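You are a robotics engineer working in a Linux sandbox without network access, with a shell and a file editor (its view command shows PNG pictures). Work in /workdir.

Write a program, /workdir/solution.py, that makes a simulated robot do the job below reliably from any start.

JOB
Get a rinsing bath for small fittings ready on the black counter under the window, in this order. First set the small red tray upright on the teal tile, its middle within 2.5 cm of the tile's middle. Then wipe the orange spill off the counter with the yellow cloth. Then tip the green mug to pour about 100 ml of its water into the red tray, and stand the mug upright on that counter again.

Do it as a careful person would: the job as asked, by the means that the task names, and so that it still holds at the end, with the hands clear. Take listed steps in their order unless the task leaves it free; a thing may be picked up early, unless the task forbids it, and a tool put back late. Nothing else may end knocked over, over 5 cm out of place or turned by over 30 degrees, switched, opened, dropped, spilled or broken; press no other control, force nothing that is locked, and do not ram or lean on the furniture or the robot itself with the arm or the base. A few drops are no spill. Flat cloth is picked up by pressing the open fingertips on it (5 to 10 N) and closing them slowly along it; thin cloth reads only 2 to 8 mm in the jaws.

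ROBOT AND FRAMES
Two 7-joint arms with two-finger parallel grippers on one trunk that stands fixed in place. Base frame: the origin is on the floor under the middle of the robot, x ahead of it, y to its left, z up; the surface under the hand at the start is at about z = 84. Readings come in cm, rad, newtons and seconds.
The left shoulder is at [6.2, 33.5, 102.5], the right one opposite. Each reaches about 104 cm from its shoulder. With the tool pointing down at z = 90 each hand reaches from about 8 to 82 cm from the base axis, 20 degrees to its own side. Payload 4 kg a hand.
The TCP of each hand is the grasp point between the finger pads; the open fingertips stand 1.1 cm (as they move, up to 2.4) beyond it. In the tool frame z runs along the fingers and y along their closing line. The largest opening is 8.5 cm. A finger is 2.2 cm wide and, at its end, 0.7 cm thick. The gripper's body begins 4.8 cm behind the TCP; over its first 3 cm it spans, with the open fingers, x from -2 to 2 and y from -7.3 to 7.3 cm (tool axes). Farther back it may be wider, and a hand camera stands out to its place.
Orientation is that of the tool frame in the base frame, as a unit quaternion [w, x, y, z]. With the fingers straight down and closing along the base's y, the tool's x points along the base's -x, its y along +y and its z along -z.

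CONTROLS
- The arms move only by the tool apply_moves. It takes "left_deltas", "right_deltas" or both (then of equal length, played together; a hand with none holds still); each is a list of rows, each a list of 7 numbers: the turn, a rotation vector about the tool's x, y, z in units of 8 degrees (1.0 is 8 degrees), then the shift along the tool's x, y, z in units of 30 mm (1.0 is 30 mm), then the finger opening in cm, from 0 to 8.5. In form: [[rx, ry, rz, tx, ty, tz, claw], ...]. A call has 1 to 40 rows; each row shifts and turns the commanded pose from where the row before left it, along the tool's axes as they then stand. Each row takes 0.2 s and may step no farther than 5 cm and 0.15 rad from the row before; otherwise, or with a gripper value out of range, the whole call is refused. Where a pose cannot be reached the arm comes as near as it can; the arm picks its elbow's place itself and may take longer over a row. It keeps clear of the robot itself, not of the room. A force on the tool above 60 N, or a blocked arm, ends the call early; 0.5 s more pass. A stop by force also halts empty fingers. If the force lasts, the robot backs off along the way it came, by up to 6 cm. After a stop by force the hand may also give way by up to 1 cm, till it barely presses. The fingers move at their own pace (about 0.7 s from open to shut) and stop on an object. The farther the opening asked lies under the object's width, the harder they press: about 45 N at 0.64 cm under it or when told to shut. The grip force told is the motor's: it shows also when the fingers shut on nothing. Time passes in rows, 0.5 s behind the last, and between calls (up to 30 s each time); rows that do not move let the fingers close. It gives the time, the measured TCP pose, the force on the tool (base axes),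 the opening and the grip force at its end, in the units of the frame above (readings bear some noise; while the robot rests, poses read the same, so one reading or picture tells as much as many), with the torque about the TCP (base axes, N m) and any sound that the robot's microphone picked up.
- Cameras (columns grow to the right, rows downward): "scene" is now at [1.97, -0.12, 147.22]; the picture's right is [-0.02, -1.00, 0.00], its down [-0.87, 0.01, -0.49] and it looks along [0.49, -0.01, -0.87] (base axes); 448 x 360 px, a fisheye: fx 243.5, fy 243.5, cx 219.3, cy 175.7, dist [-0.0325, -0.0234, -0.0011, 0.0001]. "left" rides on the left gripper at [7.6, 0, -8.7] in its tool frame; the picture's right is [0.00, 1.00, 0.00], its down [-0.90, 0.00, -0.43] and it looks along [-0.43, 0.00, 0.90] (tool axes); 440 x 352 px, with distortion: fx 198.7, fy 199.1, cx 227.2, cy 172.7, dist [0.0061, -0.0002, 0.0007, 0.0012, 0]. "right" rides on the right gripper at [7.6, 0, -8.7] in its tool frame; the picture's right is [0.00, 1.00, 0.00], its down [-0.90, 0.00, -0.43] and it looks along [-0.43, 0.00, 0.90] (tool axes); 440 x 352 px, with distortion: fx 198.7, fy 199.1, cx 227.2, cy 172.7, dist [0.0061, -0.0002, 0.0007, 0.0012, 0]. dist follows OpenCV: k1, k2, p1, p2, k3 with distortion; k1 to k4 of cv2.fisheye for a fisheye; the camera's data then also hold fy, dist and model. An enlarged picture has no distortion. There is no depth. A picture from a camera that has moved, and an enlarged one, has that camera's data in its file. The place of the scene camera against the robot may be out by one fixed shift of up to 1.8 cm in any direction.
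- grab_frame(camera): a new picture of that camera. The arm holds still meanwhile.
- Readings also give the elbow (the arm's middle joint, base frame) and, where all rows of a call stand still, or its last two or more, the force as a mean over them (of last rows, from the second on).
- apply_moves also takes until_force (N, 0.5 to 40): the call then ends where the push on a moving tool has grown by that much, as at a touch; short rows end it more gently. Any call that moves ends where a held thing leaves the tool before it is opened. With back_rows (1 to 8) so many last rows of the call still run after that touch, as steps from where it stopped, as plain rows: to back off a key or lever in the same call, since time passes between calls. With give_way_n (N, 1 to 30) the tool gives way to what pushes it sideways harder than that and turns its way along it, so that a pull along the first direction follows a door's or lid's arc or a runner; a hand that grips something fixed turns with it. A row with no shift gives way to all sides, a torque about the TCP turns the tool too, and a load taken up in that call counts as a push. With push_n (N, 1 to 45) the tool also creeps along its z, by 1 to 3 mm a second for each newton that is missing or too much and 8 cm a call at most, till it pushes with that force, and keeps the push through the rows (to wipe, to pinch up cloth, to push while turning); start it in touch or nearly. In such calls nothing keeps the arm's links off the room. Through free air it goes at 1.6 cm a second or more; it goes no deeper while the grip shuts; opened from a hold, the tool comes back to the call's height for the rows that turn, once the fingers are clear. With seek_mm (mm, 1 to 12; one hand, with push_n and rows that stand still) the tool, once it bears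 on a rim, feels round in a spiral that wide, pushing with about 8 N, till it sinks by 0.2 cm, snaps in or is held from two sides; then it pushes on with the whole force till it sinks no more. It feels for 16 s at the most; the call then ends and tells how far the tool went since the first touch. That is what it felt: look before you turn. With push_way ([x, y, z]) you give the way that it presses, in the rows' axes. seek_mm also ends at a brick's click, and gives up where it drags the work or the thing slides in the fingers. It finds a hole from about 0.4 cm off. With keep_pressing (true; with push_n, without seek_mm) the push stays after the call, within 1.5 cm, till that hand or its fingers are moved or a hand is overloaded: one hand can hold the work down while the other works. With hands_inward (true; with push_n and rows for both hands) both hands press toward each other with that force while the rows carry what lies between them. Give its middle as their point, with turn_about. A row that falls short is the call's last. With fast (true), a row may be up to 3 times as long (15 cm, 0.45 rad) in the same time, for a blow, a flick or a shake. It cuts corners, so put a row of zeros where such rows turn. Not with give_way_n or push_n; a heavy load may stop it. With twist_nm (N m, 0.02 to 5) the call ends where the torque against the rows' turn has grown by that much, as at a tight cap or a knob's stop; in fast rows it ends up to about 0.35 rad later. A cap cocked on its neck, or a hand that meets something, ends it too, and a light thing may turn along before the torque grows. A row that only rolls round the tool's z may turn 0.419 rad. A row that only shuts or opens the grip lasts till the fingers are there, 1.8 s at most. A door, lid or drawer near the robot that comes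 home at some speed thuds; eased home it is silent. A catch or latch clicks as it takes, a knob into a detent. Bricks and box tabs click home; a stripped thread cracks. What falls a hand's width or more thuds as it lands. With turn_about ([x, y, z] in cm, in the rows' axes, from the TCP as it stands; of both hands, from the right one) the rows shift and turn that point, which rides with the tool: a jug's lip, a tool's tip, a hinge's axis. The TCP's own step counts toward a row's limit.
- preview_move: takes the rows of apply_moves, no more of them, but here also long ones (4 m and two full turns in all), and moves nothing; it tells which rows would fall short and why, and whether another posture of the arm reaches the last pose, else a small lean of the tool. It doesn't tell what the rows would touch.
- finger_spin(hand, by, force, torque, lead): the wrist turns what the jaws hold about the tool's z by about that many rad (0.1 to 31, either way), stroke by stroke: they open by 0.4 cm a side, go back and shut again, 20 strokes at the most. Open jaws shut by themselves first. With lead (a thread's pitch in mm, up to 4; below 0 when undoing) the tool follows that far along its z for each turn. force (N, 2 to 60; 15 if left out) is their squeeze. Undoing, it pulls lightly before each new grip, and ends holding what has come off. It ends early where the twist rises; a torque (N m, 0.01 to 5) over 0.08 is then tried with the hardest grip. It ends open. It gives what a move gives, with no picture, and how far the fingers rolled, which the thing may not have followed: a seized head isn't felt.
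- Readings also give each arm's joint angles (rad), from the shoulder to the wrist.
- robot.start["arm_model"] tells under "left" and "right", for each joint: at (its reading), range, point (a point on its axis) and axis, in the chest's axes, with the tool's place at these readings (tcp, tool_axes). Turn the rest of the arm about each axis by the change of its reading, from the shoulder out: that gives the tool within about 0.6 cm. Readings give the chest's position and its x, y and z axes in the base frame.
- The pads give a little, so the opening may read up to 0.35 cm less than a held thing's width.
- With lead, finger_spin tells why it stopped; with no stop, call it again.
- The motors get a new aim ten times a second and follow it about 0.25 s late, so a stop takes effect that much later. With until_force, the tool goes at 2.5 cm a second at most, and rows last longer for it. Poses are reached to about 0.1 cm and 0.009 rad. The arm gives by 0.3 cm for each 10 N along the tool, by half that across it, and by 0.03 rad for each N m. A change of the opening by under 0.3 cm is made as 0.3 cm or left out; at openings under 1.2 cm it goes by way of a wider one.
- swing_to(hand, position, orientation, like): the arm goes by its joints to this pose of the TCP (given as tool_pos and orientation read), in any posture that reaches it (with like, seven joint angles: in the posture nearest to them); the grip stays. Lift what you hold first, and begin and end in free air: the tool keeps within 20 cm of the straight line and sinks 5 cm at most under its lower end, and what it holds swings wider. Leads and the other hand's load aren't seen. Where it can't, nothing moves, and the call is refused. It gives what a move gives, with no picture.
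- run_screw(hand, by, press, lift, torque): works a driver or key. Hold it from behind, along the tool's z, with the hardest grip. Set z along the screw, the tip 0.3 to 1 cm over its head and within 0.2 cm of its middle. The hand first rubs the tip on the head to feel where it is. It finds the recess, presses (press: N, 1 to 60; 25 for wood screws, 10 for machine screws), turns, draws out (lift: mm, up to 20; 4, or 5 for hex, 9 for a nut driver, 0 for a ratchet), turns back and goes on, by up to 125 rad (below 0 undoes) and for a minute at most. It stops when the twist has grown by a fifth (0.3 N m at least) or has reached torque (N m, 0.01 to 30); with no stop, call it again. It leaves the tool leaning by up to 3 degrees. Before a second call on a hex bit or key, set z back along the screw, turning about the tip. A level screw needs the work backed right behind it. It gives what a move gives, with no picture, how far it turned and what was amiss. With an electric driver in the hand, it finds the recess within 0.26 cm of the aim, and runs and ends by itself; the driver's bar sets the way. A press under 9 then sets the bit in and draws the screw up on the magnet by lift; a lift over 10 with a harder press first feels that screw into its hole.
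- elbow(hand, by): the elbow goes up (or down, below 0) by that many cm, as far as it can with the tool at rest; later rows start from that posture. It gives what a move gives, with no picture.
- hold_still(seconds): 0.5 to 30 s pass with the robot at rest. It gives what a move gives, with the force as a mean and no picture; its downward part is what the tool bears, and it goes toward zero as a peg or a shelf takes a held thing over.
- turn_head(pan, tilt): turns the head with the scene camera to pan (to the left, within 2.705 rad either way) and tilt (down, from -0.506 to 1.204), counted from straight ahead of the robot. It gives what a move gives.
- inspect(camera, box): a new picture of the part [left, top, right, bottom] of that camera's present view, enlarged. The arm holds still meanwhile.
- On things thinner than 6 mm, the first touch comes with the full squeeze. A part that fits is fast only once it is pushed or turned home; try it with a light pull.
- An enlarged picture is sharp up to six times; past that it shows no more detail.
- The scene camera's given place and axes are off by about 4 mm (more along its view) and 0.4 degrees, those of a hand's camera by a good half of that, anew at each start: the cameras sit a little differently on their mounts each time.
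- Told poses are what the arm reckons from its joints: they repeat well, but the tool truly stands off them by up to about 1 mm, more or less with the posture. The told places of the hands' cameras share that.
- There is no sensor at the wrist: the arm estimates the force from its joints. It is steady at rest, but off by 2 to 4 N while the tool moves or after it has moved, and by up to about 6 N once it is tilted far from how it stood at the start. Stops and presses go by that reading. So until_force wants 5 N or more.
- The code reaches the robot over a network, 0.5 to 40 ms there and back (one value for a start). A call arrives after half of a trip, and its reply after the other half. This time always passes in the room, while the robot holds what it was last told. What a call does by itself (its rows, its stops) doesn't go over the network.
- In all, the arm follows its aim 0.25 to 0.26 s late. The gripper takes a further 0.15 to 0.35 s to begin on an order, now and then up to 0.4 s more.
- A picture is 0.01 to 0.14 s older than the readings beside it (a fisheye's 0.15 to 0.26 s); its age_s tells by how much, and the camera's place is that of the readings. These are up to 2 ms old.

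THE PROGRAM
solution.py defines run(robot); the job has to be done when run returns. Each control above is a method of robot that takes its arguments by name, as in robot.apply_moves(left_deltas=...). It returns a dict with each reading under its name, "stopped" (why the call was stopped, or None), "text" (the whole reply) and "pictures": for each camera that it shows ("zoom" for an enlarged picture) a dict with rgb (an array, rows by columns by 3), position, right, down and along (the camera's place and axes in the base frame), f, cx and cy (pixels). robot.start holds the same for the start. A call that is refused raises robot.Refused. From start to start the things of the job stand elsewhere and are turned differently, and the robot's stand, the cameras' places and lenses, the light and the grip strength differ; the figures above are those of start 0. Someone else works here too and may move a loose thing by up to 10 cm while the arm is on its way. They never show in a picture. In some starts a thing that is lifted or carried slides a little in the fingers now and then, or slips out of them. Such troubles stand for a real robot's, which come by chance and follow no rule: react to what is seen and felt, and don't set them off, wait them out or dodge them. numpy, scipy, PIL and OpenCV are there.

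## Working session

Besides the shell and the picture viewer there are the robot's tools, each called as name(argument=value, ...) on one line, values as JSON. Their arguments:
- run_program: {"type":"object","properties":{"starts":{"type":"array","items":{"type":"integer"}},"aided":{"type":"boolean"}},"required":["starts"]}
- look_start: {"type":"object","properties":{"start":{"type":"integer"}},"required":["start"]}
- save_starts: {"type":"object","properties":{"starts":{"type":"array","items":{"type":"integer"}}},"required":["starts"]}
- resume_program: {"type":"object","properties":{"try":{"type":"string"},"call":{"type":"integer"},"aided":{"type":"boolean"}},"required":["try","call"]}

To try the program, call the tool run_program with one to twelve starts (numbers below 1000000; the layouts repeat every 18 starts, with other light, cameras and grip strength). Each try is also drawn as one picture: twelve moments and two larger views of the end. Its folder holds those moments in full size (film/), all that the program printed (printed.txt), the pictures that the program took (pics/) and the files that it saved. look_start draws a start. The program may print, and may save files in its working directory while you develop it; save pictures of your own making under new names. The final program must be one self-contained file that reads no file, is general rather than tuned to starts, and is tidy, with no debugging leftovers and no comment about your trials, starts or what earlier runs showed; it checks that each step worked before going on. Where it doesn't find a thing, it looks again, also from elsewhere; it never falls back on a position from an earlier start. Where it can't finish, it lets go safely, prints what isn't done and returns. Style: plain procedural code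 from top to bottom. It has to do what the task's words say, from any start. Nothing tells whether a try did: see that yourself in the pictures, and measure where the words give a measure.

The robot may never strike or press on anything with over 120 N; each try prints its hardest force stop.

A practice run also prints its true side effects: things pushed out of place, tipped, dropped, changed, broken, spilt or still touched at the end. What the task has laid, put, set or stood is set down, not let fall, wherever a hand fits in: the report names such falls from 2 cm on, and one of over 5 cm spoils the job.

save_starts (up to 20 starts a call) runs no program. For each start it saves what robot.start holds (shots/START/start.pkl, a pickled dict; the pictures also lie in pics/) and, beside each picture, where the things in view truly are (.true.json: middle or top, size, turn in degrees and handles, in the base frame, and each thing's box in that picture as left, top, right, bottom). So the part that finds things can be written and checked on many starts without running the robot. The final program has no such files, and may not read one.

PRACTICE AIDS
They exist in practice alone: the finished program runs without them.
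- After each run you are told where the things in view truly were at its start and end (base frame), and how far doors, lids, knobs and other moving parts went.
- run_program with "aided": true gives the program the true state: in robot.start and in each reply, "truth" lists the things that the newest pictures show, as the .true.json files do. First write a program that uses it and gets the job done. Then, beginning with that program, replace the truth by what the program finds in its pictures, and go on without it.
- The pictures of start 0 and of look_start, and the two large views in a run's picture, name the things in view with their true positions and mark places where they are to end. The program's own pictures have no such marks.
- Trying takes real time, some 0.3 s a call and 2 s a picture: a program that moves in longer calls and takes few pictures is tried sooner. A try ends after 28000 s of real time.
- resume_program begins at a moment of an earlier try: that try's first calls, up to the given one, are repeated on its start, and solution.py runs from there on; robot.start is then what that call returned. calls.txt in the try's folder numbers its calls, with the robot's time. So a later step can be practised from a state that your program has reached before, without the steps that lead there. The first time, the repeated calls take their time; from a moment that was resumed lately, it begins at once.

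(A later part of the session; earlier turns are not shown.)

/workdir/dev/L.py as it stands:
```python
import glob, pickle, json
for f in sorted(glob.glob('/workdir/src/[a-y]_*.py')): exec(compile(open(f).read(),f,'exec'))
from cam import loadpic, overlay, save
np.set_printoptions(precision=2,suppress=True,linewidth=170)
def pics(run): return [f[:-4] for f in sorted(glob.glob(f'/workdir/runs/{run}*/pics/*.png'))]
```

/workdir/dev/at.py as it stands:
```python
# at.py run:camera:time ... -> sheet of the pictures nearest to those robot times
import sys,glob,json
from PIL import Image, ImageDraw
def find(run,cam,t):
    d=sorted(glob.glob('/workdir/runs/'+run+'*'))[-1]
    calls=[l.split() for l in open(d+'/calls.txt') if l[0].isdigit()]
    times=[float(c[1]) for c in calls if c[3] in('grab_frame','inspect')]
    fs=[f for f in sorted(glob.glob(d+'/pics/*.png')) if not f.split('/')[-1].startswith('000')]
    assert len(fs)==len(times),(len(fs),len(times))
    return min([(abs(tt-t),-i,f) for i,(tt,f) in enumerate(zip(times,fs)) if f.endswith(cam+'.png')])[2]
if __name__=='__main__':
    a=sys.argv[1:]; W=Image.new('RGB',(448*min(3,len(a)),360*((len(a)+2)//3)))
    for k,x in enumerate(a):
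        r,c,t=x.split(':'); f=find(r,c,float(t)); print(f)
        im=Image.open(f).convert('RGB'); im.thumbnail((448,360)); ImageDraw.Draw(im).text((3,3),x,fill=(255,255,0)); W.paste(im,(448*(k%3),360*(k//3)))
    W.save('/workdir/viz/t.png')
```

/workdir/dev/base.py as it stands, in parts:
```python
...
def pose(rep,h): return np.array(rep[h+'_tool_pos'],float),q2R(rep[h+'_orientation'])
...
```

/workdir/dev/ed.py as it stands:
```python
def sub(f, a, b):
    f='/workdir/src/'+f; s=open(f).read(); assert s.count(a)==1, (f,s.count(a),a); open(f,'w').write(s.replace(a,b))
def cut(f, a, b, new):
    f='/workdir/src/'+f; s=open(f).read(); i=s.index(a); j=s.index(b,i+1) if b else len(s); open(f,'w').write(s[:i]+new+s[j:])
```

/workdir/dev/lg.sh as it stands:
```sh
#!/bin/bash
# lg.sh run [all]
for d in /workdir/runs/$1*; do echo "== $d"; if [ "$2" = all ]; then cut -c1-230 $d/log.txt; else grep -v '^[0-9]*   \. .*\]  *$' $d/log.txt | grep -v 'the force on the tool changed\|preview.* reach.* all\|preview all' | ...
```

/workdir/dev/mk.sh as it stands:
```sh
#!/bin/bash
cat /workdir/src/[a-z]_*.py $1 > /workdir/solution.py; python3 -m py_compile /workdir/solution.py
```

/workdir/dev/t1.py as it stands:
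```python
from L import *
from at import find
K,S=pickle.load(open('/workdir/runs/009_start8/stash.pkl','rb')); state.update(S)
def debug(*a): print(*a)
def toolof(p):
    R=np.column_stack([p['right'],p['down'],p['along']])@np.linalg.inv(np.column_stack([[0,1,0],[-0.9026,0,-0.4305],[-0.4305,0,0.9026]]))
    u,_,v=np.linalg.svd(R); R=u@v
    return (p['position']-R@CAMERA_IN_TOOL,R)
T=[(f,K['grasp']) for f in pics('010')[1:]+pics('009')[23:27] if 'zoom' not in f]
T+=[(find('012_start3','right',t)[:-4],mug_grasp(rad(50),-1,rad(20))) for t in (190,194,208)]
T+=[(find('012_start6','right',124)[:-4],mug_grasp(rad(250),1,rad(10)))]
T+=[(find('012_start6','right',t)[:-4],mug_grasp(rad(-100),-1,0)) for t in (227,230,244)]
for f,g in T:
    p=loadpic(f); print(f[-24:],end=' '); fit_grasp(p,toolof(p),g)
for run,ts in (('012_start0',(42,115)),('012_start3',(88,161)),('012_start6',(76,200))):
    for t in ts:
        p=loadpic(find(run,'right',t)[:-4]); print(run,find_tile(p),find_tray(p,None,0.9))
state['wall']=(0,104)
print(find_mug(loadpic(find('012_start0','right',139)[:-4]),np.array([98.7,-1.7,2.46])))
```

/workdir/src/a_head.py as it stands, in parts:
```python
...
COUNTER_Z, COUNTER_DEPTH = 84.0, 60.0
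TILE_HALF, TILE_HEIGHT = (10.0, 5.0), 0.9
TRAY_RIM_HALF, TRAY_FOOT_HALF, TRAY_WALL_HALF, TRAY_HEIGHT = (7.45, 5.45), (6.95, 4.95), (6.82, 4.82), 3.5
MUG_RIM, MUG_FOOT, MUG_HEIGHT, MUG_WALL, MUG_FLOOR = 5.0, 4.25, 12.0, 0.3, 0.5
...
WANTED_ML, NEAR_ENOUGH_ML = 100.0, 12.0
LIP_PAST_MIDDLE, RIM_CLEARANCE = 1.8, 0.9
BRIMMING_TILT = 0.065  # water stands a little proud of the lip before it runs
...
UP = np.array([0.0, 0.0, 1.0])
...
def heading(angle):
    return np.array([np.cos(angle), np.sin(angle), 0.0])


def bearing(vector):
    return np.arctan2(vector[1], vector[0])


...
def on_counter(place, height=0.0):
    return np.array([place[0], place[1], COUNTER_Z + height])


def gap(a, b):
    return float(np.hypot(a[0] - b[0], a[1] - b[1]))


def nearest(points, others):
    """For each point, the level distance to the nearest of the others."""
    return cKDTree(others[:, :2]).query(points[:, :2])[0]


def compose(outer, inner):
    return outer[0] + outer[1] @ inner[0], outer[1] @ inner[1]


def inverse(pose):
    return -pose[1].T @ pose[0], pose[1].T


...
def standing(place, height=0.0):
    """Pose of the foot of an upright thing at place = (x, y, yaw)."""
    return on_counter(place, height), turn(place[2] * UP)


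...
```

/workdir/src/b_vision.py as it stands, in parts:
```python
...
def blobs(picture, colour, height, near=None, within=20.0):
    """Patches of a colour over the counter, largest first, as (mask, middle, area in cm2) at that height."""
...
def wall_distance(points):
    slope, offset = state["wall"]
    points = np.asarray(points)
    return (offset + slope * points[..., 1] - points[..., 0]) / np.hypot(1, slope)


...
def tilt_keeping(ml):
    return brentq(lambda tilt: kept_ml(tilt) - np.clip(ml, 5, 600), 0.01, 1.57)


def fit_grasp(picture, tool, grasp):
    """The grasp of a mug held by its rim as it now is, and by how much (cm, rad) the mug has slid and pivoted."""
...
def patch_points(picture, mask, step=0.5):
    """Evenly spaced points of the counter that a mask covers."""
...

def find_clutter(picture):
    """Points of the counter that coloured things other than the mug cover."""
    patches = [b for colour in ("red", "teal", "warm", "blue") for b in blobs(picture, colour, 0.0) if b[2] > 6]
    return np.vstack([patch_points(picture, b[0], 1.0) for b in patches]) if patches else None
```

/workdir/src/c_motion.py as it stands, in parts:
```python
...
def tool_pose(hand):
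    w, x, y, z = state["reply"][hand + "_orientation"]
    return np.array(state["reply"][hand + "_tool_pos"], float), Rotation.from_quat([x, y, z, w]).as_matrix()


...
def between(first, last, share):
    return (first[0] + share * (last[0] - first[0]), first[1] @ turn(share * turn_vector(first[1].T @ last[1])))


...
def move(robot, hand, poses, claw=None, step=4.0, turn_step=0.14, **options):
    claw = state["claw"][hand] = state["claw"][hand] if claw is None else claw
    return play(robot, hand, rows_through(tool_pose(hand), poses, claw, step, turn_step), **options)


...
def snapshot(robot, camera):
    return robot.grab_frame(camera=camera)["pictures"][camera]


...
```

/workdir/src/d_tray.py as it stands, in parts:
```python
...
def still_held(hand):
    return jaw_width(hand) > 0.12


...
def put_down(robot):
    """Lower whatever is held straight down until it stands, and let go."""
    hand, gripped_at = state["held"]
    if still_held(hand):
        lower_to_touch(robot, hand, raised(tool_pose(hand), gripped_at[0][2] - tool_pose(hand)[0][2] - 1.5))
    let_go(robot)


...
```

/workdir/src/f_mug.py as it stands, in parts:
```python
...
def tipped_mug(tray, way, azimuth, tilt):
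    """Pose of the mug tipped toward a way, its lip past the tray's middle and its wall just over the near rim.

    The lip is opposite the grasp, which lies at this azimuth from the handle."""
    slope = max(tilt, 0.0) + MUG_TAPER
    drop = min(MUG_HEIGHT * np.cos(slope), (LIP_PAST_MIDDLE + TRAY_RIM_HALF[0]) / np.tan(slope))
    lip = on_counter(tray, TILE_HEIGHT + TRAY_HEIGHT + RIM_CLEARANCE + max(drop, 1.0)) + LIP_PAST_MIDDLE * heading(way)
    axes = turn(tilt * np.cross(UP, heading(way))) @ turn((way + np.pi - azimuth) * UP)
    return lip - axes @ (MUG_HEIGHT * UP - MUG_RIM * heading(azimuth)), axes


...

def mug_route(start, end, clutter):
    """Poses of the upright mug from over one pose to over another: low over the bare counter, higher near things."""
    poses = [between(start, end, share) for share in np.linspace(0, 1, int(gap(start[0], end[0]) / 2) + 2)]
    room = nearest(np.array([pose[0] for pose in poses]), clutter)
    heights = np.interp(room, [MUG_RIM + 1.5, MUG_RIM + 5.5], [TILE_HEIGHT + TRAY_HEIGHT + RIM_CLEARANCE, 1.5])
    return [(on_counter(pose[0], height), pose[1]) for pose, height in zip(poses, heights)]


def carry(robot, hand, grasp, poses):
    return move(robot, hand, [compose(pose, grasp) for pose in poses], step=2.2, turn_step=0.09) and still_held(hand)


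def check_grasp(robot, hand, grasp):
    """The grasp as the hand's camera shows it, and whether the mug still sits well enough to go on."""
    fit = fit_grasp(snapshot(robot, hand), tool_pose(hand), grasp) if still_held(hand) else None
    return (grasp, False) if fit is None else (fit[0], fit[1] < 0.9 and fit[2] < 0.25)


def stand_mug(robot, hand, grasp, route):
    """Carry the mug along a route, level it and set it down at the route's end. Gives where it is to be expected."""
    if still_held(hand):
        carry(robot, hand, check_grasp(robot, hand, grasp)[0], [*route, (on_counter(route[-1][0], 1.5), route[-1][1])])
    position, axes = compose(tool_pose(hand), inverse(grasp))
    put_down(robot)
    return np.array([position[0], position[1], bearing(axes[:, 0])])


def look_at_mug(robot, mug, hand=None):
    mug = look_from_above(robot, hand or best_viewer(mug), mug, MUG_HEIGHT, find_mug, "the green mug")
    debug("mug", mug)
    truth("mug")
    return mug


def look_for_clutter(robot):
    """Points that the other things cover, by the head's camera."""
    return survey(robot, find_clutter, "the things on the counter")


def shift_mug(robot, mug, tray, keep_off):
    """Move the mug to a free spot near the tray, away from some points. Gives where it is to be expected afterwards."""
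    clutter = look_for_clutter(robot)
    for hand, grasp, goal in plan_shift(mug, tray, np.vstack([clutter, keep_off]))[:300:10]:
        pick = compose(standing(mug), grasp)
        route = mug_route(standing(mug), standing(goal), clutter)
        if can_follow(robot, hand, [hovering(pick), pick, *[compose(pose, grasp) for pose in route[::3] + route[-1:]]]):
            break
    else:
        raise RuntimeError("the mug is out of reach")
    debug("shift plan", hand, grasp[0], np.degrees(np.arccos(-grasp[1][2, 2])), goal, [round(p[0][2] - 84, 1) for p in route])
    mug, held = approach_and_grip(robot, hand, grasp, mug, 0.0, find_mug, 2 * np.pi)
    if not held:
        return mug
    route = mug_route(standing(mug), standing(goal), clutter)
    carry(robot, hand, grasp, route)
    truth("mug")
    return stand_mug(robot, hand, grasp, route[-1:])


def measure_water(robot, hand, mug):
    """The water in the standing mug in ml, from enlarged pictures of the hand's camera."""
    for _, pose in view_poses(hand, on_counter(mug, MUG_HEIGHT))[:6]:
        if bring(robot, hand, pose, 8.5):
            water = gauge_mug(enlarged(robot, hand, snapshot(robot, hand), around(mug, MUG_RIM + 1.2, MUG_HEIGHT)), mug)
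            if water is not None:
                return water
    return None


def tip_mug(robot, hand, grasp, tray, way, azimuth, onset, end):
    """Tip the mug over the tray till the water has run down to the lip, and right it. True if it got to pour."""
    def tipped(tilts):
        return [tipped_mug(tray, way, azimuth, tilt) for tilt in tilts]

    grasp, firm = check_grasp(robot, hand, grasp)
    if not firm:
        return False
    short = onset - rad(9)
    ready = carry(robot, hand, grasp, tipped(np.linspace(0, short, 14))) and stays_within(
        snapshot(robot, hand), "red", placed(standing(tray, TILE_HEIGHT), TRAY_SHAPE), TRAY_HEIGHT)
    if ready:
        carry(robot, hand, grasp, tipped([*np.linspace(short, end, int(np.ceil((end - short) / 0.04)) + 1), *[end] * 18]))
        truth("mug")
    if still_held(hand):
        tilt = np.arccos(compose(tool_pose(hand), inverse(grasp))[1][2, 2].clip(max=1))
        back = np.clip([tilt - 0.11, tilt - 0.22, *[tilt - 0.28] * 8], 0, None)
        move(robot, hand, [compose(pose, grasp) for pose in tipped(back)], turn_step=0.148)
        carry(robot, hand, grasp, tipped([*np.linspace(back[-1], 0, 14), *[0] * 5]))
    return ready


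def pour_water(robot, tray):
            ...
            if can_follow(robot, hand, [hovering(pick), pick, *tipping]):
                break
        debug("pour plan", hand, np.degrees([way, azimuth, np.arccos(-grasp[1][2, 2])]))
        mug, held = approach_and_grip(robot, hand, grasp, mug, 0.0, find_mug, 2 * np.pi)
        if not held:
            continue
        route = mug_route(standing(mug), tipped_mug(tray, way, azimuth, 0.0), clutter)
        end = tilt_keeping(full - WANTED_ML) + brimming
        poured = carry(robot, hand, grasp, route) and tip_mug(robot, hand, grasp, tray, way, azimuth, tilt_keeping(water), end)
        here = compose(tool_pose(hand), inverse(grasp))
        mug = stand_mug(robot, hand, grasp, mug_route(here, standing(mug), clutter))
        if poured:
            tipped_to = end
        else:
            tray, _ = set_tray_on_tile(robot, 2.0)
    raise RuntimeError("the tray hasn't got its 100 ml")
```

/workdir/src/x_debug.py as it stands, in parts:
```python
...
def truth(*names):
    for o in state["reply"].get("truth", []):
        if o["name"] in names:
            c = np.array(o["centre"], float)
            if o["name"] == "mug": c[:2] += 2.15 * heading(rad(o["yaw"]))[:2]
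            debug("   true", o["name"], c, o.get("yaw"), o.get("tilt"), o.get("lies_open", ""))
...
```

```bash
cd /workdir/dev; echo 'def debug(*a): print(*a)' >> L.py; python3 t1.py | head -15
```

```text
10_start8/pics/073_right grasp fit [-0.06  0.17 -0.  ] 0.4583333333333333
10_start8/pics/079_right grasp fit [-0.06  0.14  0.04] 0.375
10_start8/pics/084_right grasp fit [-0.07  0.17 -0.  ] 0.4583333333333333
10_start8/pics/091_right grasp fit [-0.06  0.15  0.04] 0.375
10_start8/pics/096_right grasp fit [-0.06  0.17 -0.  ] 0.4583333333333333
10_start8/pics/102_right grasp fit [-0.16  0.35  0.09] 0.5833333333333334
09_start8/pics/064_right grasp fit [-0.06  0.12  0.03] 0.375
09_start8/pics/075_right grasp fit [-0.06  0.12  0.03] 0.375
12_start3/pics/163_right grasp fit [-1.5   2.47  0.5 ] 0.125
12_start3/pics/166_right grasp fit [-0.56  3.    0.5 ] 0.125
12_start3/pics/171_right grasp fit [-1.33  3.    0.5 ] 0.25
12_start6/pics/108_right grasp fit [-1.5  3.   0.5] 0.041666666666666664
12_start6/pics/183_right grasp fit [-0.15  0.57  0.01] 0.7083333333333334
12_start6/pics/185_right grasp fit [-0.24  0.55  0.02] 0.75
12_start6/pics/190_right grasp fit [-0.2   0.57  0.  ] 0.8333333333333334
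```

```bash
cd /workdir/dev; sed -i 's/mug_grasp(rad(50),-1,/mug_grasp(rad(50),1,/; s/mug_grasp(rad(250),1,/mug_grasp(rad(250),-1,/' t1.py; python3 t1.py | sed -n 9,12p
```

```text
12_start3/pics/163_right grasp fit [ 0.09 -0.05  0.03] 0.75
12_start3/pics/166_right grasp fit [ 0.12 -0.03  0.02] 0.7083333333333334
12_start3/pics/171_right grasp fit [ 0.04 -0.01  0.11] 0.75
12_start6/pics/108_right grasp fit [-0.07  0.4   0.07] 0.75
```

```bash
cd /workdir/dev; python3 - <<'E'
from ed import *
F='f_mug.py'
sub(F,'''    lip = on_counter(tray, TILE_HEIGHT + TRAY_HEIGHT + RIM_CLEARANCE + max(drop, 1.0)) + LIP_PAST_MIDDLE * heading(way)
''','''    clearance = np.interp(tilt, [0.3, 0.9], [CARRY_CLEARANCE, RIM_CLEARANCE])
    lip = on_counter(tray, TILE_HEIGHT + TRAY_HEIGHT + clearance + max(drop, 1.0)) + LIP_PAST_MIDDLE * heading(way)
''')
sub('a_head.py','LIP_PAST_MIDDLE, RIM_CLEARANCE = 1.8, 0.9','LIP_PAST_MIDDLE, RIM_CLEARANCE, CARRY_CLEARANCE = 1.8, 0.9, 1.6')
cut(F,'def mug_route(','def look_at_mug(','''def mug_route(start, end, clutter):
    """Poses of the upright mug from over one pose to over another: low over the bare counter, higher near things."""
    route = []
    for share in np.linspace(0, 1, int(gap(start[0], end[0]) / 2) + 2):
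        position, axes = between(start, end, share)
        near = np.interp(np.linalg.norm((clutter - position)[:, :2], axis=1), [MUG_RIM + 2.0, MUG_RIM + 6.0], [1, 0])
        route.append((on_counter(position, CARRY_CLEARANCE + np.max(near * (clutter[:, 2] - COUNTER_Z))), axes))
    return route


def held_mug(hand, grasp):
    return compose(tool_pose(hand), inverse(grasp))


def carry(robot, hand, grasp, poses):
    return move(robot, hand, [compose(pose, grasp) for pose in poses], step=2.2, turn_step=0.09) and still_held(hand)


def grasp_now(robot, hand, grasp):
    """The grasp as the hand's camera shows it, and whether the mug still sits firmly enough to go on."""
    fit = fit_grasp(snapshot(robot, hand), tool_pose(hand), grasp) if still_held(hand) else None
    return (grasp, False) if fit is None else (fit[0], fit[1] < 1.4 and fit[2] < 0.3)


def carry_watching(robot, hand, grasp, route):
    """Carry the upright mug in stages, allowing for any slide in the fingers. True if it arrives firmly held."""
    seen, firm = grasp, True
    for stage in [route[:1]] + [route[first:first + 8] for first in range(1, len(route), 8)]:
        if not (firm and carry(robot, hand, seen, stage)):
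            return False
        seen, firm = grasp_now(robot, hand, grasp)
        truth("mug")
    return firm


def stand_mug(robot, hand, grasp, goal, clutter):
    """Set the mug down level, on the first bare place on the way to a goal. Gives where it is to be expected."""
    seen, _ = grasp_now(robot, hand, grasp)
    if still_held(hand):
        position, axes = held_mug(hand, seen)
        route = mug_route(standing([*position[:2], bearing(axes[:, 0])]), standing(goal), clutter)
        places = np.array([pose[0] for pose in route])
        bare = (nearest(places, clutter) > 11) & (wall_distance(places) < COUNTER_DEPTH - 10)
        route = route[:bare.argmax() + 1] if bare.any() else route
        carry(robot, hand, seen, [*route, (on_counter(route[-1][0], CARRY_CLEARANCE), route[-1][1])])
    position, axes = held_mug(hand, seen)
    put_down(robot)
    return np.array([position[0], position[1], bearing(axes[:, 0])])


''')
cut(F,'''    route = mug_route(standing(mug), standing(goal), clutter)
    carry(robot, hand, grasp, route)''','def measure_water','''    carry_watching(robot, hand, grasp, mug_route(standing(mug), standing(goal), clutter))
    return stand_mug(robot, hand, grasp, goal, clutter)


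''')
sub(F,'''    grasp, firm = check_grasp(robot, hand, grasp)
    if not firm:
        return False
''','''    grasp, _ = grasp_now(robot, hand, grasp)
''')
sub(F,'compose(tool_pose(hand), inverse(grasp))[1][2, 2]','held_mug(hand, grasp)[1][2, 2]')
sub(F,'''        poured = carry(robot, hand, grasp, route) and tip_mug(robot, hand, grasp, tray, way, azimuth, tilt_keeping(water), end)
        here = compose(tool_pose(hand), inverse(grasp))
        mug = stand_mug(robot, hand, grasp, mug_route(here, standing(mug), clutter))
''','''        poured = (carry_watching(robot, hand, grasp, route)
                  and tip_mug(robot, hand, grasp, tray, way, azimuth, tilt_keeping(water), end))
        mug = stand_mug(robot, hand, grasp, mug, clutter)
''')
cut('b_vision.py','def find_clutter(',None,'''def find_clutter(picture):
    """Points over the places that coloured things other than the mug cover, as high as such things stand."""
    heights = {"red": TILE_HEIGHT + TRAY_HEIGHT, "teal": TILE_HEIGHT, "warm": 2.0, "blue": 0.5}
    patches = [patch_points(picture, b[0], 1.0) + height * UP for colour, height in heights.items()
               for b in blobs(picture, colour, 0.0) if b[2] > 6]
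    return np.vstack(patches) if patches else None


''')
E
./mk.sh
```

```text
(no output)
```

run_program(starts=[0,5,13,10,11,9], aided=true)

```text
start 0: the program ran to its end; ended at 222 s after 149 calls; force stops 0; side effects: none; picture: runs/013_start0/film.png
truly, at the start (base frame, cm): tag tray middle [71.0, -39.8, 85.7], turned -90.0 degrees; wall tile middle [55.0, -20.1, 84.4], turned 170.0 degrees; polishing cloth middle [70.1, 24.8, 84.1], its own corners [[56.8, 38.5, 84.1], [56.4, 12.5, 84.1], [82.7, 11.7, 84.1], [83.1, 37.8, 84.1]], 100% lying open; mug middle [97.2, -0.2, 90.0], turned -40.0 degrees; window counter top [73.0, -25.0, 84.0], turned -90.0 degrees
truly, at the end (base frame, cm): tag tray middle [55.0, -20.3, 86.6], turned -60.0 degrees; wall tile middle [55.0, -20.1, 84.4], turned 170.0 degrees; polishing cloth middle [68.0, 22.9, 84.4], its own corners [[51.9, 31.8, 84.1], [58.8, 18.2, 84.1], [81.0, 11.0, 84.1], [77.4, 36.4, 84.1]], 80% lying open; mug middle [60.6, -41.1, 90.0], turned -11.0 degrees; window counter top [73.0, -25.0, 84.0], turned -90.0 degrees
poured 104.82911044176531

start 5: the program ran to its end; ended at 465 s after 386 calls; force stops 0; side effects: none; picture: runs/013_start5/film.png
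truly, at the start (base frame, cm): tag tray middle [61.6, -55.8, 85.7], turned -90.0 degrees; wall tile middle [56.1, -32.7, 84.4], turned 41.0 degrees; polishing cloth middle [70.1, 19.8, 84.1], its own corners [[56.8, 33.5, 84.1], [56.4, 7.5, 84.1], [82.7, 6.7, 84.1], [83.1, 32.8, 84.1]], 100% lying open; mug middle [96.4, -12.9, 90.0], turned 145.0 degrees; window counter top [73.0, -30.0, 84.0], turned -90.0 degrees
truly, at the end (base frame, cm): tag tray middle [56.1, -32.7, 86.6], turned -105.0 degrees; wall tile middle [56.1, -32.7, 84.4], turned 41.0 degrees; polishing cloth middle [69.2, 20.1, 84.5], its own corners [[54.6, 29.9, 84.1], [65.2, 10.8, 84.0], [83.1, 9.3, 84.1], [76.7, 34.4, 84.1]], 77% lying open; mug middle [61.1, -11.5, 90.0], turned -180.0 degrees; window counter top [73.0, -30.0, 84.0], turned -90.0 degrees
truly, parts that move: third window base cupboard door turns from 0 (shut) to 92 (open) degrees: 0 at the start, 0 to 0 on the way, 0 at the end
poured 98.64767982463088

start 13: the program ran to its end; ended at 71 s after 56 calls; force stops 0; side effects: none; picture: runs/013_start13/film.png
truly, at the start (base frame, cm): tag tray middle [70.8, -46.3, 85.7], turned -90.0 degrees; wall tile middle [50.0, -29.3, 84.4], turned -160.0 degrees; polishing cloth middle [65.1, 19.8, 84.1], its own corners [[51.8, 33.5, 84.1], [51.4, 7.5, 84.1], [77.7, 6.7, 84.1], [78.1, 32.8, 84.1]], 100% lying open; mug middle [92.5, -37.2, 90.0], turned 94.0 degrees; window counter top [68.0, -30.0, 84.0], turned -90.0 degrees
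truly, at the end (base frame, cm): tag tray middle [50.0, -29.1, 86.6], turned -105.0 degrees; wall tile middle [50.0, -29.3, 84.4], turned -160.0 degrees; polishing cloth middle [65.1, 19.8, 84.1], its own corners [[51.8, 33.5, 84.1], [51.4, 7.5, 84.1], [77.7, 6.7, 84.1], [78.1, 32.8, 84.1]], 100% lying open; mug middle [92.5, -37.2, 90.0], turned 94.0 degrees; window counter top [68.0, -30.0, 84.0], turned -90.0 degrees
FAILED

start 10: the program ran to its end; ended at 436 s after 420 calls; force stops 0; side effects: mug tipped; spilled 164 ml or g; something was spilt; picture: runs/013_start10/film.png
truly, at the start (base frame, cm): tag tray middle [80.6, -33.7, 85.7], turned -90.0 degrees; wall tile middle [63.4, -8.5, 84.4], turned 95.0 degrees; polishing cloth middle [60.1, 24.9, 84.1], its own corners [[46.8, 38.5, 84.1], [46.4, 12.5, 84.1], [72.7, 11.7, 84.1], [73.1, 37.8, 84.1]], 100% lying open; mug middle [83.9, 21.5, 90.0], turned -174.0 degrees; window counter top [63.0, -25.0, 84.0], turned -90.0 degrees
truly, at the end (base frame, cm): tag tray middle [65.7, -8.9, 86.6], turned -82.0 degrees; wall tile middle [64.2, -8.3, 84.4], turned 90.0 degrees; polishing cloth middle [57.7, 21.6, 84.5], its own corners [[41.2, 23.1, 84.0], [54.8, 12.3, 84.0], [69.2, 16.7, 84.0], [61.0, 36.0, 84.0]], 61% lying open; mug middle [68.6, 8.1, 87.6], turned 173.0 degrees; window counter top [63.0, -25.0, 84.0], turned -90.0 degrees; counter cloth middle [60.1, -75.2, 84.1], its own corners [[46.8, -61.5, 84.1], [46.4, -87.5, 84.1], [72.7, -88.3, 84.1], [73.0, -62.2, 84.1]], 100% lying open
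FAILED

start 11: the program ran to its end; ended at 502 s after 412 calls; force stops 0; side effects: none; picture: runs/013_start11/film.png
truly, at the start (base frame, cm): tag tray middle [74.8, -35.7, 85.7], turned -90.0 degrees; wall tile middle [37.5, 7.2, 84.4], turned -128.0 degrees; polishing cloth middle [50.1, 49.9, 84.1], its own corners [[36.8, 63.5, 84.1], [36.4, 37.5, 84.1], [62.7, 36.7, 84.1], [63.1, 62.8, 84.1]], 100% lying open; mug middle [57.6, 2.6, 90.0], turned -162.0 degrees; window counter top [53.0, 0.0, 84.0], turned -90.0 degrees; counter cloth middle [50.1, -50.1, 84.1], its own corners [[36.8, -36.5, 84.1], [36.4, -62.5, 84.1], [62.7, -63.3, 84.1], [63.0, -37.2, 84.1]], 100% lying open
truly, at the end (base frame, cm): tag tray middle [37.7, 7.1, 86.6], turned -60.0 degrees; wall tile middle [37.5, 7.2, 84.4], turned -128.0 degrees; polishing cloth middle [47.0, 49.8, 84.4], its own corners [[29.5, 53.0, 84.1], [40.5, 41.1, 84.0], [61.8, 42.1, 84.1], [52.5, 65.8, 84.1]], 78% lying open; mug middle [55.1, 1.4, 90.0], turned -153.0 degrees; window counter top [53.0, 0.0, 84.0], turned -90.0 degrees; counter cloth middle [50.1, -50.1, 84.1], its own corners [[36.8, -36.5, 84.1], [36.4, -62.5, 84.1], [62.7, -63.3, 84.1], [63.0, -37.2, 84.1]], 100% lying open
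truly, parts that move: third window base cupboard door turns from 0 (shut) to 92 (open) degrees: 0 at the start, 0 to 0 on the way, 0 at the end
FAILED

start 9: the program ran to its end; ended at 194 s after 133 calls; force stops 0; side effects: none; picture: runs/013_start9/film.png
truly, at the start (base frame, cm): tag tray middle [82.1, -28.4, 85.7], turned -90.0 degrees; wall tile middle [49.3, -48.2, 84.4], turned 131.0 degrees; polishing cloth middle [60.1, 24.9, 84.1], its own corners [[46.8, 38.5, 84.1], [46.4, 12.5, 84.1], [72.7, 11.7, 84.1], [73.1, 37.8, 84.1]], 100% lying open; mug middle [80.6, -14.0, 90.0], turned -9.0 degrees; window counter top [63.0, -25.0, 84.0], turned -90.0 degrees
truly, at the end (base frame, cm): tag tray middle [49.5, -48.2, 86.6], turned -90.0 degrees; wall tile middle [49.3, -48.2, 84.4], turned 131.0 degrees; polishing cloth middle [60.1, 25.8, 84.4], its own corners [[46.4, 38.2, 84.1], [52.7, 17.3, 84.0], [69.6, 14.8, 84.1], [72.6, 35.2, 84.1]], 71% lying open; mug middle [62.0, -34.6, 90.0], turned -10.0 degrees; window counter top [63.0, -25.0, 84.0], turned -90.0 degrees; counter cloth middle [60.1, -75.2, 84.1], its own corners [[46.8, -61.5, 84.1], [46.4, -87.5, 84.1], [72.7, -88.3, 84.1], [73.0, -62.2, 84.1]], 100% lying open
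truly, parts that move: third window base cupboard door turns from 0 (shut) to 92 (open) degrees: 0 at the start, 0 to 0 on the way, 0 at the end
poured 92.71557718829229
```

```bash
cd /workdir; for s in 13 10; do W=170 dev/lg.sh 013_start$s | grep -v "true wall\|true tag\|^  *[~^]" | sed 's/1\.5, //g; s/1\.6, //g' | head -130; done
```

```text
== /workdir/runs/013_start13
18 wall (2.7755575615628914e-16, 99.5)
24 tray [ 71.03 -46.15   1.56] tile [ 50.1  -29.13   0.36]
26 mug [ 92.26 -34.84  -1.47]
26    true mug [ 92.35 -35.06  90.  ] 94.00 0 
26 tray plan right [-6.82  0.17  3.45] [-0.   -0.17 -0.98] 75.00 89.95
30 hover sees [ 70.95 -45.83   1.57] [ 71.03 -46.15   1.56]
71 Traceback (most recent call last):
  File "solution.py", line 1302, in run
    tray, tile = set_tray_on_tile(robot, 1.2)
  File "solution.py", line 872, in set_tray_on_tile
    tray, tile = look_at_tray_and_tile(robot, hand, tray, tile)
  File "solution.py", line 843, in look_at_tray_and_tile
    tile = look_from_above(robot, hand, tile, TILE_HEIGHT, find_tile, "the teal tile")
  File "solution.py", line 730, in look_from_above
    raise RuntimeError("can't get a close look at " + what)
RuntimeError: can't get a close look at the teal tile

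== /workdir/runs/013_start10
17 wall (-0.009999999999999731, 94.5)
23 tray [ 81.03 -33.23   1.56] tile [63.49 -7.98 -1.48]
23 tray plan right [-6.82  0.34  3.45] [-0.   -0.34 -0.94] 105.00 89.95
25 hover sees [ 80.86 -33.15   1.57] [ 81.03 -33.23   1.56]
42 tray [63.5  -7.48 -1.31] tile [63.49 -8.02 -1.47]
61 mug [81.92 21.09  0.1 ]
61    true mug [81.76 21.28 90.  ] -174.00 0 
64 spill [50.06 -0.04 84.  ] 68.75 cloth [60.6  24.98 84.  ] 679.50 plans 336
64 wipe plan left [ 1.08 -8.    0.  ] [ 0.85 -0.52  0.  ] [ 0. -0. -1.]
108 cloth back [-3.77 -1.81  0.  ] 379.75
108    true polishing cloth [57.7 21.6 84.5] None None 0.60
111 stains None
121 tray [65.71 -7.65 -1.49] tile [64.35 -7.73 -1.56]
130 mug [81.93 21.09  0.1 ]
130    true mug [81.76 21.28 90.  ] -174.00 0 
130 pour plans [] (0.9301539637543476, 'right', -1.4902961906176464, -1, 0.17453292519943295)
136 shift plan left [-3.28 -3.38 11.27] 20.30 [48.   3.   0.1] [2.1, 3.0, 3.6, 3.6, 3.6, 3.6, 3.6, 3.6, 3.6, 3.6, 3.6, 3.6, 3.6, 3.6, 3.6, 3.5, 2.9, 2.2, 1.6]
141 hover sees [81.95 21.14  0.1 ] [81.93 21.09  0.1 ]
146 grasp fit [ 0.87  0.08 -0.17] 0.50
146    true mug [81.95 21.06 91.8 ] -179.00 1 
149 grasp fit [ 0.94  0.   -0.17] 0.46
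149    true mug [68.55 13.86 93.8 ] -179.00 10 
151 grasp fit [ 0.28 -0.16 -0.03] 0.62
151    true mug [54.95  6.56 93.7 ] -179.00 10 
153 grasp fit [ 0.26 -0.18 -0.03] 0.62
153    true mug [48.05  2.96 91.6 ] -179.00 2 
153 grasp fit [ 0.24 -0.15 -0.03] 0.62
161 mug [48.18  2.9   0.  ]
161    true mug [48.15  2.9  90.  ] -180.00 0 
161 pour plans [1.0, 1.1, 1.1] (0.9301539637543476, 'right', -1.4902961906176464, -1, 0.17453292519943295)
162 gauge [-0.1  -0.12  0.28] 1.00
162 water 4.77 72 72 [-0.03 -0.02]
162 WATER 227.28 227.28 0.00 None
167 pour plan right [-85.39 120.    10.61]
172 hover sees [48.14  3.18  0.  ] [48.18  2.9   0.  ]
178 grasp fit [ 1.5   0.69 -0.13] 0.42
178    true mug [48.15  3.22 91.6 ] -178.00 1 
178 grasp fit [ 1.2   1.09 -0.39] 0.42
196 tray [65.73 -7.63 -1.49] tile [64.29 -7.69 -1.55]
204 mug [46.    3.62  0.37]
204    true mug [45.91  3.59 90.  ] -158.00 0 
204 pour plans [1.1, 1.1, 1.1] (0.9404065346594485, 'right', -1.4924721361923319, -1, 0.17453292519943295)
205 gauge [-0.1  -0.1   0.27] 1.00
205 water 4.75 72 72 [-0.03 -0.01]
205 WATER 226.20 226.20 0.00 None
209 pour plan right [-85.51 100.    10.61]
214 hover sees [45.94  3.91  0.42] [46.    3.62  0.37]
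220 grasp fit [ 1.5   1.28 -0.44] 0.42
220    true mug [45.95  4.09 91.5 ] -155.00 0 
220 grasp fit [ 1.5   1.19 -0.43] 0.46
240 tray [65.72 -7.63 -1.49] tile [64.33 -7.72 -1.55]
249 mug [44.96  5.56  1.05]
249    true mug [44.86  5.42 90.  ] -119.00 0 
249 pour plans [1.1, 1.1, 1.1] (0.9410789810879787, 'right', -1.4929318369474118, -1, 0.17453292519943295)
251 gauge [-0.13 -0.13  0.3 ] 1.00
251 water 4.75 72 72 [-0.03 -0.02]
251 WATER 226.27 226.27 0.00 None
255 pour plan right [-85.54  70.    10.61]
260 hover sees [44.84  5.83  1.05] [44.96  5.56  1.05]
266 grasp fit [0.13 0.46 0.  ] 0.42
266    true mug [44.82  5.98 91.7 ] -117.00 1 
269 grasp fit [-0.15  0.14  0.5 ] 0.33
269    true mug [58.54 -1.03 96.5 ] -145.00 1 
269 grasp fit [-0.21 -0.38  0.5 ] 0.38
272   . right [59.13, 3.92, 101.02] F [0.2, -0.4, 1.9] w 0.43 34.00 q [0.6, 1.1, -0.6, 0.1, 0.6, 2.0, -0.4]  [('right hand out of reach, approached as far as the arm can'
280   . right [58.96, 3.97, 102.08] F [-1.2, 2.9, 1.7] w 3.20 0.10 q [0.6, 1.1, 0.1, 0.0, -0.1, 2.1, -0.3]  [('right hand out of reach, approached as far as the arm can',
293 tray [65.91 -8.4  -1.44] tile [64.32 -7.76 -1.56]
305 mug [66.1   8.76 -2.3 ]
305    true mug [66.47  8.36 87.6 ] 173.00 87 
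305 pour plans [1.3, 1.3, 1.4] (0.7628132207844475, 'right', -1.4402610736097818, -1, 0.17453292519943295)
306 gauge [-0.13 -0.27  1.33] 0.54
307 gauge [-0.28 -0.41  1.33] 0.54
309 gauge [ 0.03 -0.19  1.4 ] 0.50
311 gauge [ 0.52 -0.56  1.36] 0.62
313 gauge [ 0.68 -0.39  1.32] 0.58
316 gauge [ 0.36 -0.65  1.49] 0.58
321 shift plan left [-3.98 -2.5  10.86] 10.61 [48.    3.   -2.74] [3.6, 3.6, 3.1, 2.9, 3.1, 3.0, 2.7, 2.3, 1.8, 1.6]
325 hover sees [69.49  8.95 -2.3 ] [66.1   8.76 -2.3 ]
327 mug [67.14  8.74 -2.3 ]
327    true mug [66.47  8.36 87.6 ] 173.00 87 
327 pour plans [1.6] (0.7628132207844475, 'right', -1.4402610736097818, -1, 0.17453292519943295)
328 gauge [-0.82 -0.25  1.34] 0.54
330 gauge [-0.95 -0.42  1.33] 0.62
332 gauge [-0.65 -0.14  1.35] 0.50
333 gauge [-0.02 -0.59  1.39] 0.67
335 gauge [-0.3  -0.65  1.53] 0.62
337 gauge [ 0.09 -0.45  1.33] 0.54
342 shift plan left [-3.98 -2.5  10.86] 10.61 [48.    3.   -2.74] [3.6, 3.5, 3.0, 2.9, 2.7, 2.8, 2.6, 2.3, 1.8, 1.6]
347 hover sees [69.94  8.98 -2.3 ] [67.14  8.74 -2.3 ]
350 mug [67.5   8.63 -2.3 ]
350    true mug [66.47  8.36 87.6 ] 173.00 87 
350 pour plans [1.7] (0.7628132207844475, 'right', -1.4402610736097818, -1, 0.17453292519943295)
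351 gauge [-1.18 -0.15  1.4 ] 0.54
352 gauge [-0.81 -0.09  1.3 ] 0.46
354 gauge [-1.25 -0.3   1.34] 0.62
356 gauge [-0.24 -0.51  1.36] 0.71
358 gauge [-0.44 -0.54  1.51] 0.58
360 gauge [-0.22 -0.35  1.34] 0.58
366 shift plan left [-3.98 -2.5  10.86] 10.61 [48.    3.   -2.74] [3.6, 3.5, 3.1, 2.8, 2.6, 2.7, 2.7, 2.5, 2.2, 1.7, 1.6]
370 hover sees None [67.5   8.63 -2.3 ]
371 mug [66.44  8.84 -2.3 ]
371    true mug [66.47  8.36 87.6 ] 173.00 87 
371 pour plans [1.3, 1.4, 1.5] (0.7628132207844475, 'right', -1.4402610736097818, -1, 0.17453292519943295)
372 gauge [-0.39 -0.38  1.34] 0.54
375 gauge [-0.22 -0.24  1.41] 0.54
377 gauge [-0.41 -0.5   1.29] 0.58
378 gauge [ 0.32 -0.6   1.43] 0.67
380 gauge [ 0.18 -0.72  1.5 ] 0.62
382 gauge [ 0.46 -0.51  1.31] 0.67
387 shift plan left [-3.98 -2.5  10.86] 10.61 [48.    3.   -2.74] [3.6, 3.5, 2.9, 2.7, 2.8, 2.9, 2.7, 2.3, 1.8, 1.6]
392 hover sees None [66.44  8.84 -2.3 ]
394 mug [66.05  8.83 -2.3 ]
394    true mug [66.47  8.36 87.6 ] 173.00 87 
394 pour plans [1.3, 1.3, 1.4] (0.7628132207844475, 'right', -1.4402610736097818, -1, 0.17453292519943295)
395 gauge [-0.1  -0.35  1.27] 0.54
397 gauge [ 0.1  -0.26  1.4 ] 0.50
399 gauge [-0.21 -0.42  1.34] 0.54
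400 gauge [ 0.61 -0.6   1.37] 0.67
402 gauge [ 0.35 -0.65  1.5 ] 0.58
404 gauge [ 0.71 -0.45  1.29] 0.58
409 shift plan left [-3.98 -2.5  10.86] 10.61 [48.    3.   -2.74] [3.6, 3.5, 2.9, 2.7, 2.9, 2.9, 2.7, 2.3, 1.8, 1.6]
413 hover sees [69.63  8.98 -2.3 ] [66.05  8.83 -2.3 ]
415 mug [67.16  8.79 -2.3 ]
415    true mug [66.47  8.36 87.6 ] 173.00 87 
415 pour plans [1.6] (0.7628132207844475, 'right', -1.4402610736097818, -1, 0.17453292519943295)
416 gauge [-0.87 -0.33  1.35] 0.54
418 gauge [-1.03 -0.43  1.33] 0.54
420 gauge [-0.68 -0.23  1.4 ] 0.50
422 gauge [-0.06 -0.61  1.41] 0.67
```

```bash
cd /workdir; cat > dev/brief.sh <<'E'
#!/bin/bash
for d in /workdir/runs/$1*; do echo "== $d"; grep -v '^[0-9]*   \. .*\]  *$' $d/log.txt | grep -v 'the force on the tool changed' | grep -E "${2:-.}" | sed 's/1\.6, //g' | cut -c1-${W:-150}; done
E
chmod +x dev/brief.sh; dev/brief.sh 013_start5 'grasp fit|WATER|STOP|reach|plan |stains|stays|Error' | head -50;  dev/brief.sh 013_start11 'grasp fit|WATER|STOP|reach|plan |stains|stays|Error' | head -40; dev/brief.sh 013_start0 'grasp fit|true mug|WATER|STOP|reach|plan |stains|stays|Error';  dev/brief.sh 013_start9 'grasp fit|WATER|STOP|reach|plan |stains|stays|Error'
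```

```text
== /workdir/runs/013_start5
24 tray plan right [6.82 0.   3.45] [ 0. -0. -1.] 75.00 89.95
62 wipe plan left [-3.26 -3.8   0.  ] [ 0.85 -0.51  0.16] [ 0.13 -0.08 -0.99]
113 stains None
137 shift plan right [ 1.74 -4.42 12.38] 45.11 [ 57.   -12.    -0.58] [1.6]
148 grasp fit [ 0.4   0.7  -0.17] 0.46
152 grasp fit [ 0.26  0.52 -0.11] 0.54
154 grasp fit [ 0.41  0.65 -0.15] 0.54
155 grasp fit [ 0.43  0.55 -0.14] 0.54
155 grasp fit [ 0.03  0.29 -0.02] 0.58
165 WATER 190.61 190.61 0.00 None
170 pour plan right [255.73 120.     3.58]
179 grasp fit [ 1.5   0.66 -0.15] 0.46
179 grasp fit [ 1.5   0.65 -0.15] 0.46
199 WATER 192.47 192.47 0.00 None
203 pour plan right [255.88 120.     3.58]
213 grasp fit [-0.16  0.56  0.03] 0.58
216 grasp fit [-0.07  0.57  0.01] 0.58
217 grasp fit [ 1.5  -1.92  0.5 ] 0.38
217 grasp fit [ 0.07  0.44 -0.  ] 0.58
238 WATER 189.66 189.66 0.00 None
242 pour plan right [255.67 120.     3.58]
252 grasp fit [ 1.5   0.77 -0.15] 0.42
252 grasp fit [ 1.5   0.67 -0.15] 0.46
271 WATER 191.77 191.77 0.00 None
275 pour plan right [255.8  120.     3.58]
285 grasp fit [ 1.5   0.62 -0.15] 0.42
285 grasp fit [ 1.5   0.67 -0.15] 0.46
304 WATER 191.84 191.84 0.00 None
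307 pour plan right [255.78 110.     3.58]
317 grasp fit [ 1.5   0.8  -0.14] 0.46
317 grasp fit [-0.19  0.78  0.03] 0.58
336 WATER 189.50 189.50 0.00 None
340 pour plan right [255.85 110.     3.58]
351 grasp fit [-0.29  0.78  0.02] 0.58
354 grasp fit [-0.21  0.66  0.01] 0.58
354 grasp fit [-0.47 -0.21  0.5 ] 0.42
354 grasp fit [-0.11  0.62  0.  ] 0.58
376 WATER 190.77 190.77 0.00 None
381 pour plan right [255.84 100.     3.58]
391 grasp fit [-0.41 -0.14  0.5 ] 0.46
391 grasp fit [-0.4  -0.21  0.5 ] 0.46
394   . right [60.79, -7.79, 95.84] F [1.3, 0.6, -2.7] w 0.56 41.60 q [0.4, 1.1, -0.1, 0.3, 0.0, 2.0, -0.3]  [('right hand out of reach, approached as
398   . right [60.61, -7.88, 96.71] F [1.8, -1.0] w 3.20 0.10 q [0.4, 1.1, -0.1, 0.2, 0.0, 2.1, -0.3]  [('right hand out of reach, approached as far a
414 WATER 190.37 190.37 0.00 None
418 pour plan right [255.88 110.     3.58]
428 grasp fit [-0.17  0.74  0.02] 0.58
431 grasp fit [-0.08  0.67  0.01] 0.58
432 grasp fit [-0.04  0.64  0.  ] 0.58
432 grasp fit [-0.03  0.7   0.  ] 0.58
== /workdir/runs/013_start11
30 tray plan right [6.82 0.34 3.45] [ 0.   -0.34 -0.94] 120.00 89.95
69 wipe plan left [-5.3  -6.77  0.  ] [ 1.   -0.02  0.  ] [ 0. -0. -1.]
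113 stains None
131 WATER 186.95 186.95 0.00 None
136 pour plan right [-59.54 120.     3.58]
148 grasp fit [ 1.5   0.17 -0.17] 0.46
148 grasp fit [ 1.5   0.18 -0.17] 0.46
170 WATER 187.42 187.42 0.00 None
174 pour plan right [-59.48 120.     3.58]
186 grasp fit [ 1.5   0.14 -0.17] 0.46
186 grasp fit [ 1.5   0.16 -0.16] 0.46
205 WATER 187.73 187.73 0.00 None
209 pour plan right [-59.56 110.     3.58]
220 grasp fit [ 1.5   0.18 -0.17] 0.38
220 grasp fit [ 1.5   0.21 -0.16] 0.38
241 WATER 187.90 187.90 0.00 None
246 pour plan right [-59.53 110.     3.58]
257 grasp fit [-0.49  3.    0.5 ] 0.12
257 grasp fit [-0.44  3.    0.5 ] 0.17
276 WATER 188.01 188.01 0.00 None
282 pour plan right [-59.55 100.     3.58]
292 grasp fit [ 1.5   0.31 -0.18] 0.38
292 grasp fit [ 1.5   0.29 -0.17] 0.38
315 WATER 187.42 187.42 0.00 None
320 pour plan right [-59.55 100.     3.58]
331 grasp fit [ 1.5   0.21 -0.18] 0.38
331 grasp fit [ 1.5   0.17 -0.18] 0.42
354 WATER 187.52 187.52 0.00 None
359 pour plan right [-59.52  90.     3.58]
370 grasp fit [-0.15 -0.93  0.5 ] 0.25
370 grasp fit [ 1.5   0.35 -0.26] 0.38
391 WATER 187.84 187.84 0.00 None
395 pour plan right [-59.38  80.     3.58]
406 grasp fit [-0.12 -0.93  0.5 ] 0.33
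406 grasp fit [-0.09 -0.88  0.5 ] 0.29
408   . right [52.92, 5.65, 99.38] F [-2.6, 0.5, -1.5] w 0.52 23.20 q [0.7, 1.1, -0.3, 0.2, 0.3, 2.1, -0.1]  [('right hand out of reach, approached as
415   . right [52.93, 5.81, 99.43] F [-1.0, -0.3, -1.1] w 3.23 0.00 q [0.7, 1.1, 0.1, 0.2, 0.0, 2.1, -0.1]  [('right hand out of reach, approached as 
430 WATER 188.24 188.24 0.00 None
435 pour plan right [-59.46 100.     3.58]
== /workdir/runs/013_start0
24 tray plan right [-6.82 -0.17  3.45] [ 0.    0.17 -0.98] 300.00 89.95
60 wipe plan left [-4.4  -6.53  0.  ] [ 0.88 -0.45  0.16] [ 0.14 -0.07 -0.99]
104 stains None
122    true mug [98.85 -1.58 90.  ] -40.00 0 
128 shift plan right [-2.4   4.12 12.78] 54.08 [ 63.  -45.    2.9] [2.0, 3.2, 4.0, 4.3, 4.3, 3.7, 2.8, 2.1, 1.6]
139 grasp fit [ 0.23  0.21 -0.1 ] 0.62
139    true mug [98.52 -1.69 92.  ] -37.00 1 
142 grasp fit [ 0.13  0.25 -0.07] 0.58
142    true mug [ 89.14 -13.61  91.4 ] -31.00 6 
144 grasp fit [ 0.42  0.55 -0.17] 0.58
144    true mug [ 79.16 -25.47  91.7 ] -24.00 5 
147 grasp fit [ 0.18  0.29 -0.09] 0.58
147    true mug [ 69.46 -37.53  92.  ] -17.00 10 
148 grasp fit [ 0.22  0.31 -0.11] 0.58
148    true mug [ 63.09 -44.98  91.7 ] -13.00 5 
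148 grasp fit [ 0.24  0.29 -0.11] 0.58
158    true mug [ 63.76 -44.93  90.  ] -17.00 0 
159 WATER 207.78 207.78 0.00 None
176 pour plan right [119.16 100.     3.58]
186 grasp fit [-0.12  0.3  -0.  ] 0.71
186    true mug [ 63.74 -45.06  91.7 ] -18.00 0 
188 grasp fit [-0.13  0.27  0.01] 0.71
188    true mug [ 59.13 -30.7   96.4 ] 8.00 0 
190 grasp fit [-0.1   0.35 -0.01] 0.71
190    true mug [ 56.82 -23.16  96.3 ] 20.00 1 
190 grasp fit [-0.04  0.25 -0.01] 0.79
193 stays 9913 [-3.14 -0.61 -0.21  0.02]
200    true mug [ 57.72 -24.72  94.4 ] 27.00 73 
206 grasp fit [-0.14  0.31 -0.01] 0.79
217    true mug [ 62.71 -41.51  90.  ] -11.00 0 
218 WATER 207.78 102.95 104.83 73.29
== /workdir/runs/013_start9
28 tray plan right [-6.82  0.34  3.45] [-0.   -0.34 -0.94] 90.00 89.95
71 wipe plan left [-2.82 -4.8   0.  ] [ 0.85 -0.53  0.  ] [ 0. -0. -1.]
117 stains None
134 WATER 222.94 222.94 0.00 None
140 pour plan right [ 88.24 100.    27.22]
150 grasp fit [-0.48  0.52  0.03] 0.67
154 grasp fit [-0.17  0.29  0.03] 0.71
156 grasp fit [-0.26  0.37  0.05] 0.67
159 grasp fit [-0.19  0.29  0.03] 0.71
160 grasp fit [-0.21  0.31  0.03] 0.67
160 grasp fit [-0.19  0.29  0.03] 0.62
164 stays 7405 [-3.85 -0.74 -0.34  0.01]
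177 grasp fit [-0.18  0.31  0.03] 0.62
190 WATER 222.94 130.22 92.72 71.74
```

```bash
cd /workdir; python3 dev/at.py 013_start10:right:178 013_start10:right:220 013_start10:right:269 013_start10:left:146 013_start13:right:45 013_start10:left:111
```

```text
/workdir/runs/013_start10/pics/145_right.png
/workdir/runs/013_start10/pics/182_right.png
/workdir/runs/013_start10/pics/222_right.png
/workdir/runs/013_start10/pics/112_left.png
/workdir/runs/013_start13/pics/041_right.png
/workdir/runs/013_start10/pics/083_left.png
```

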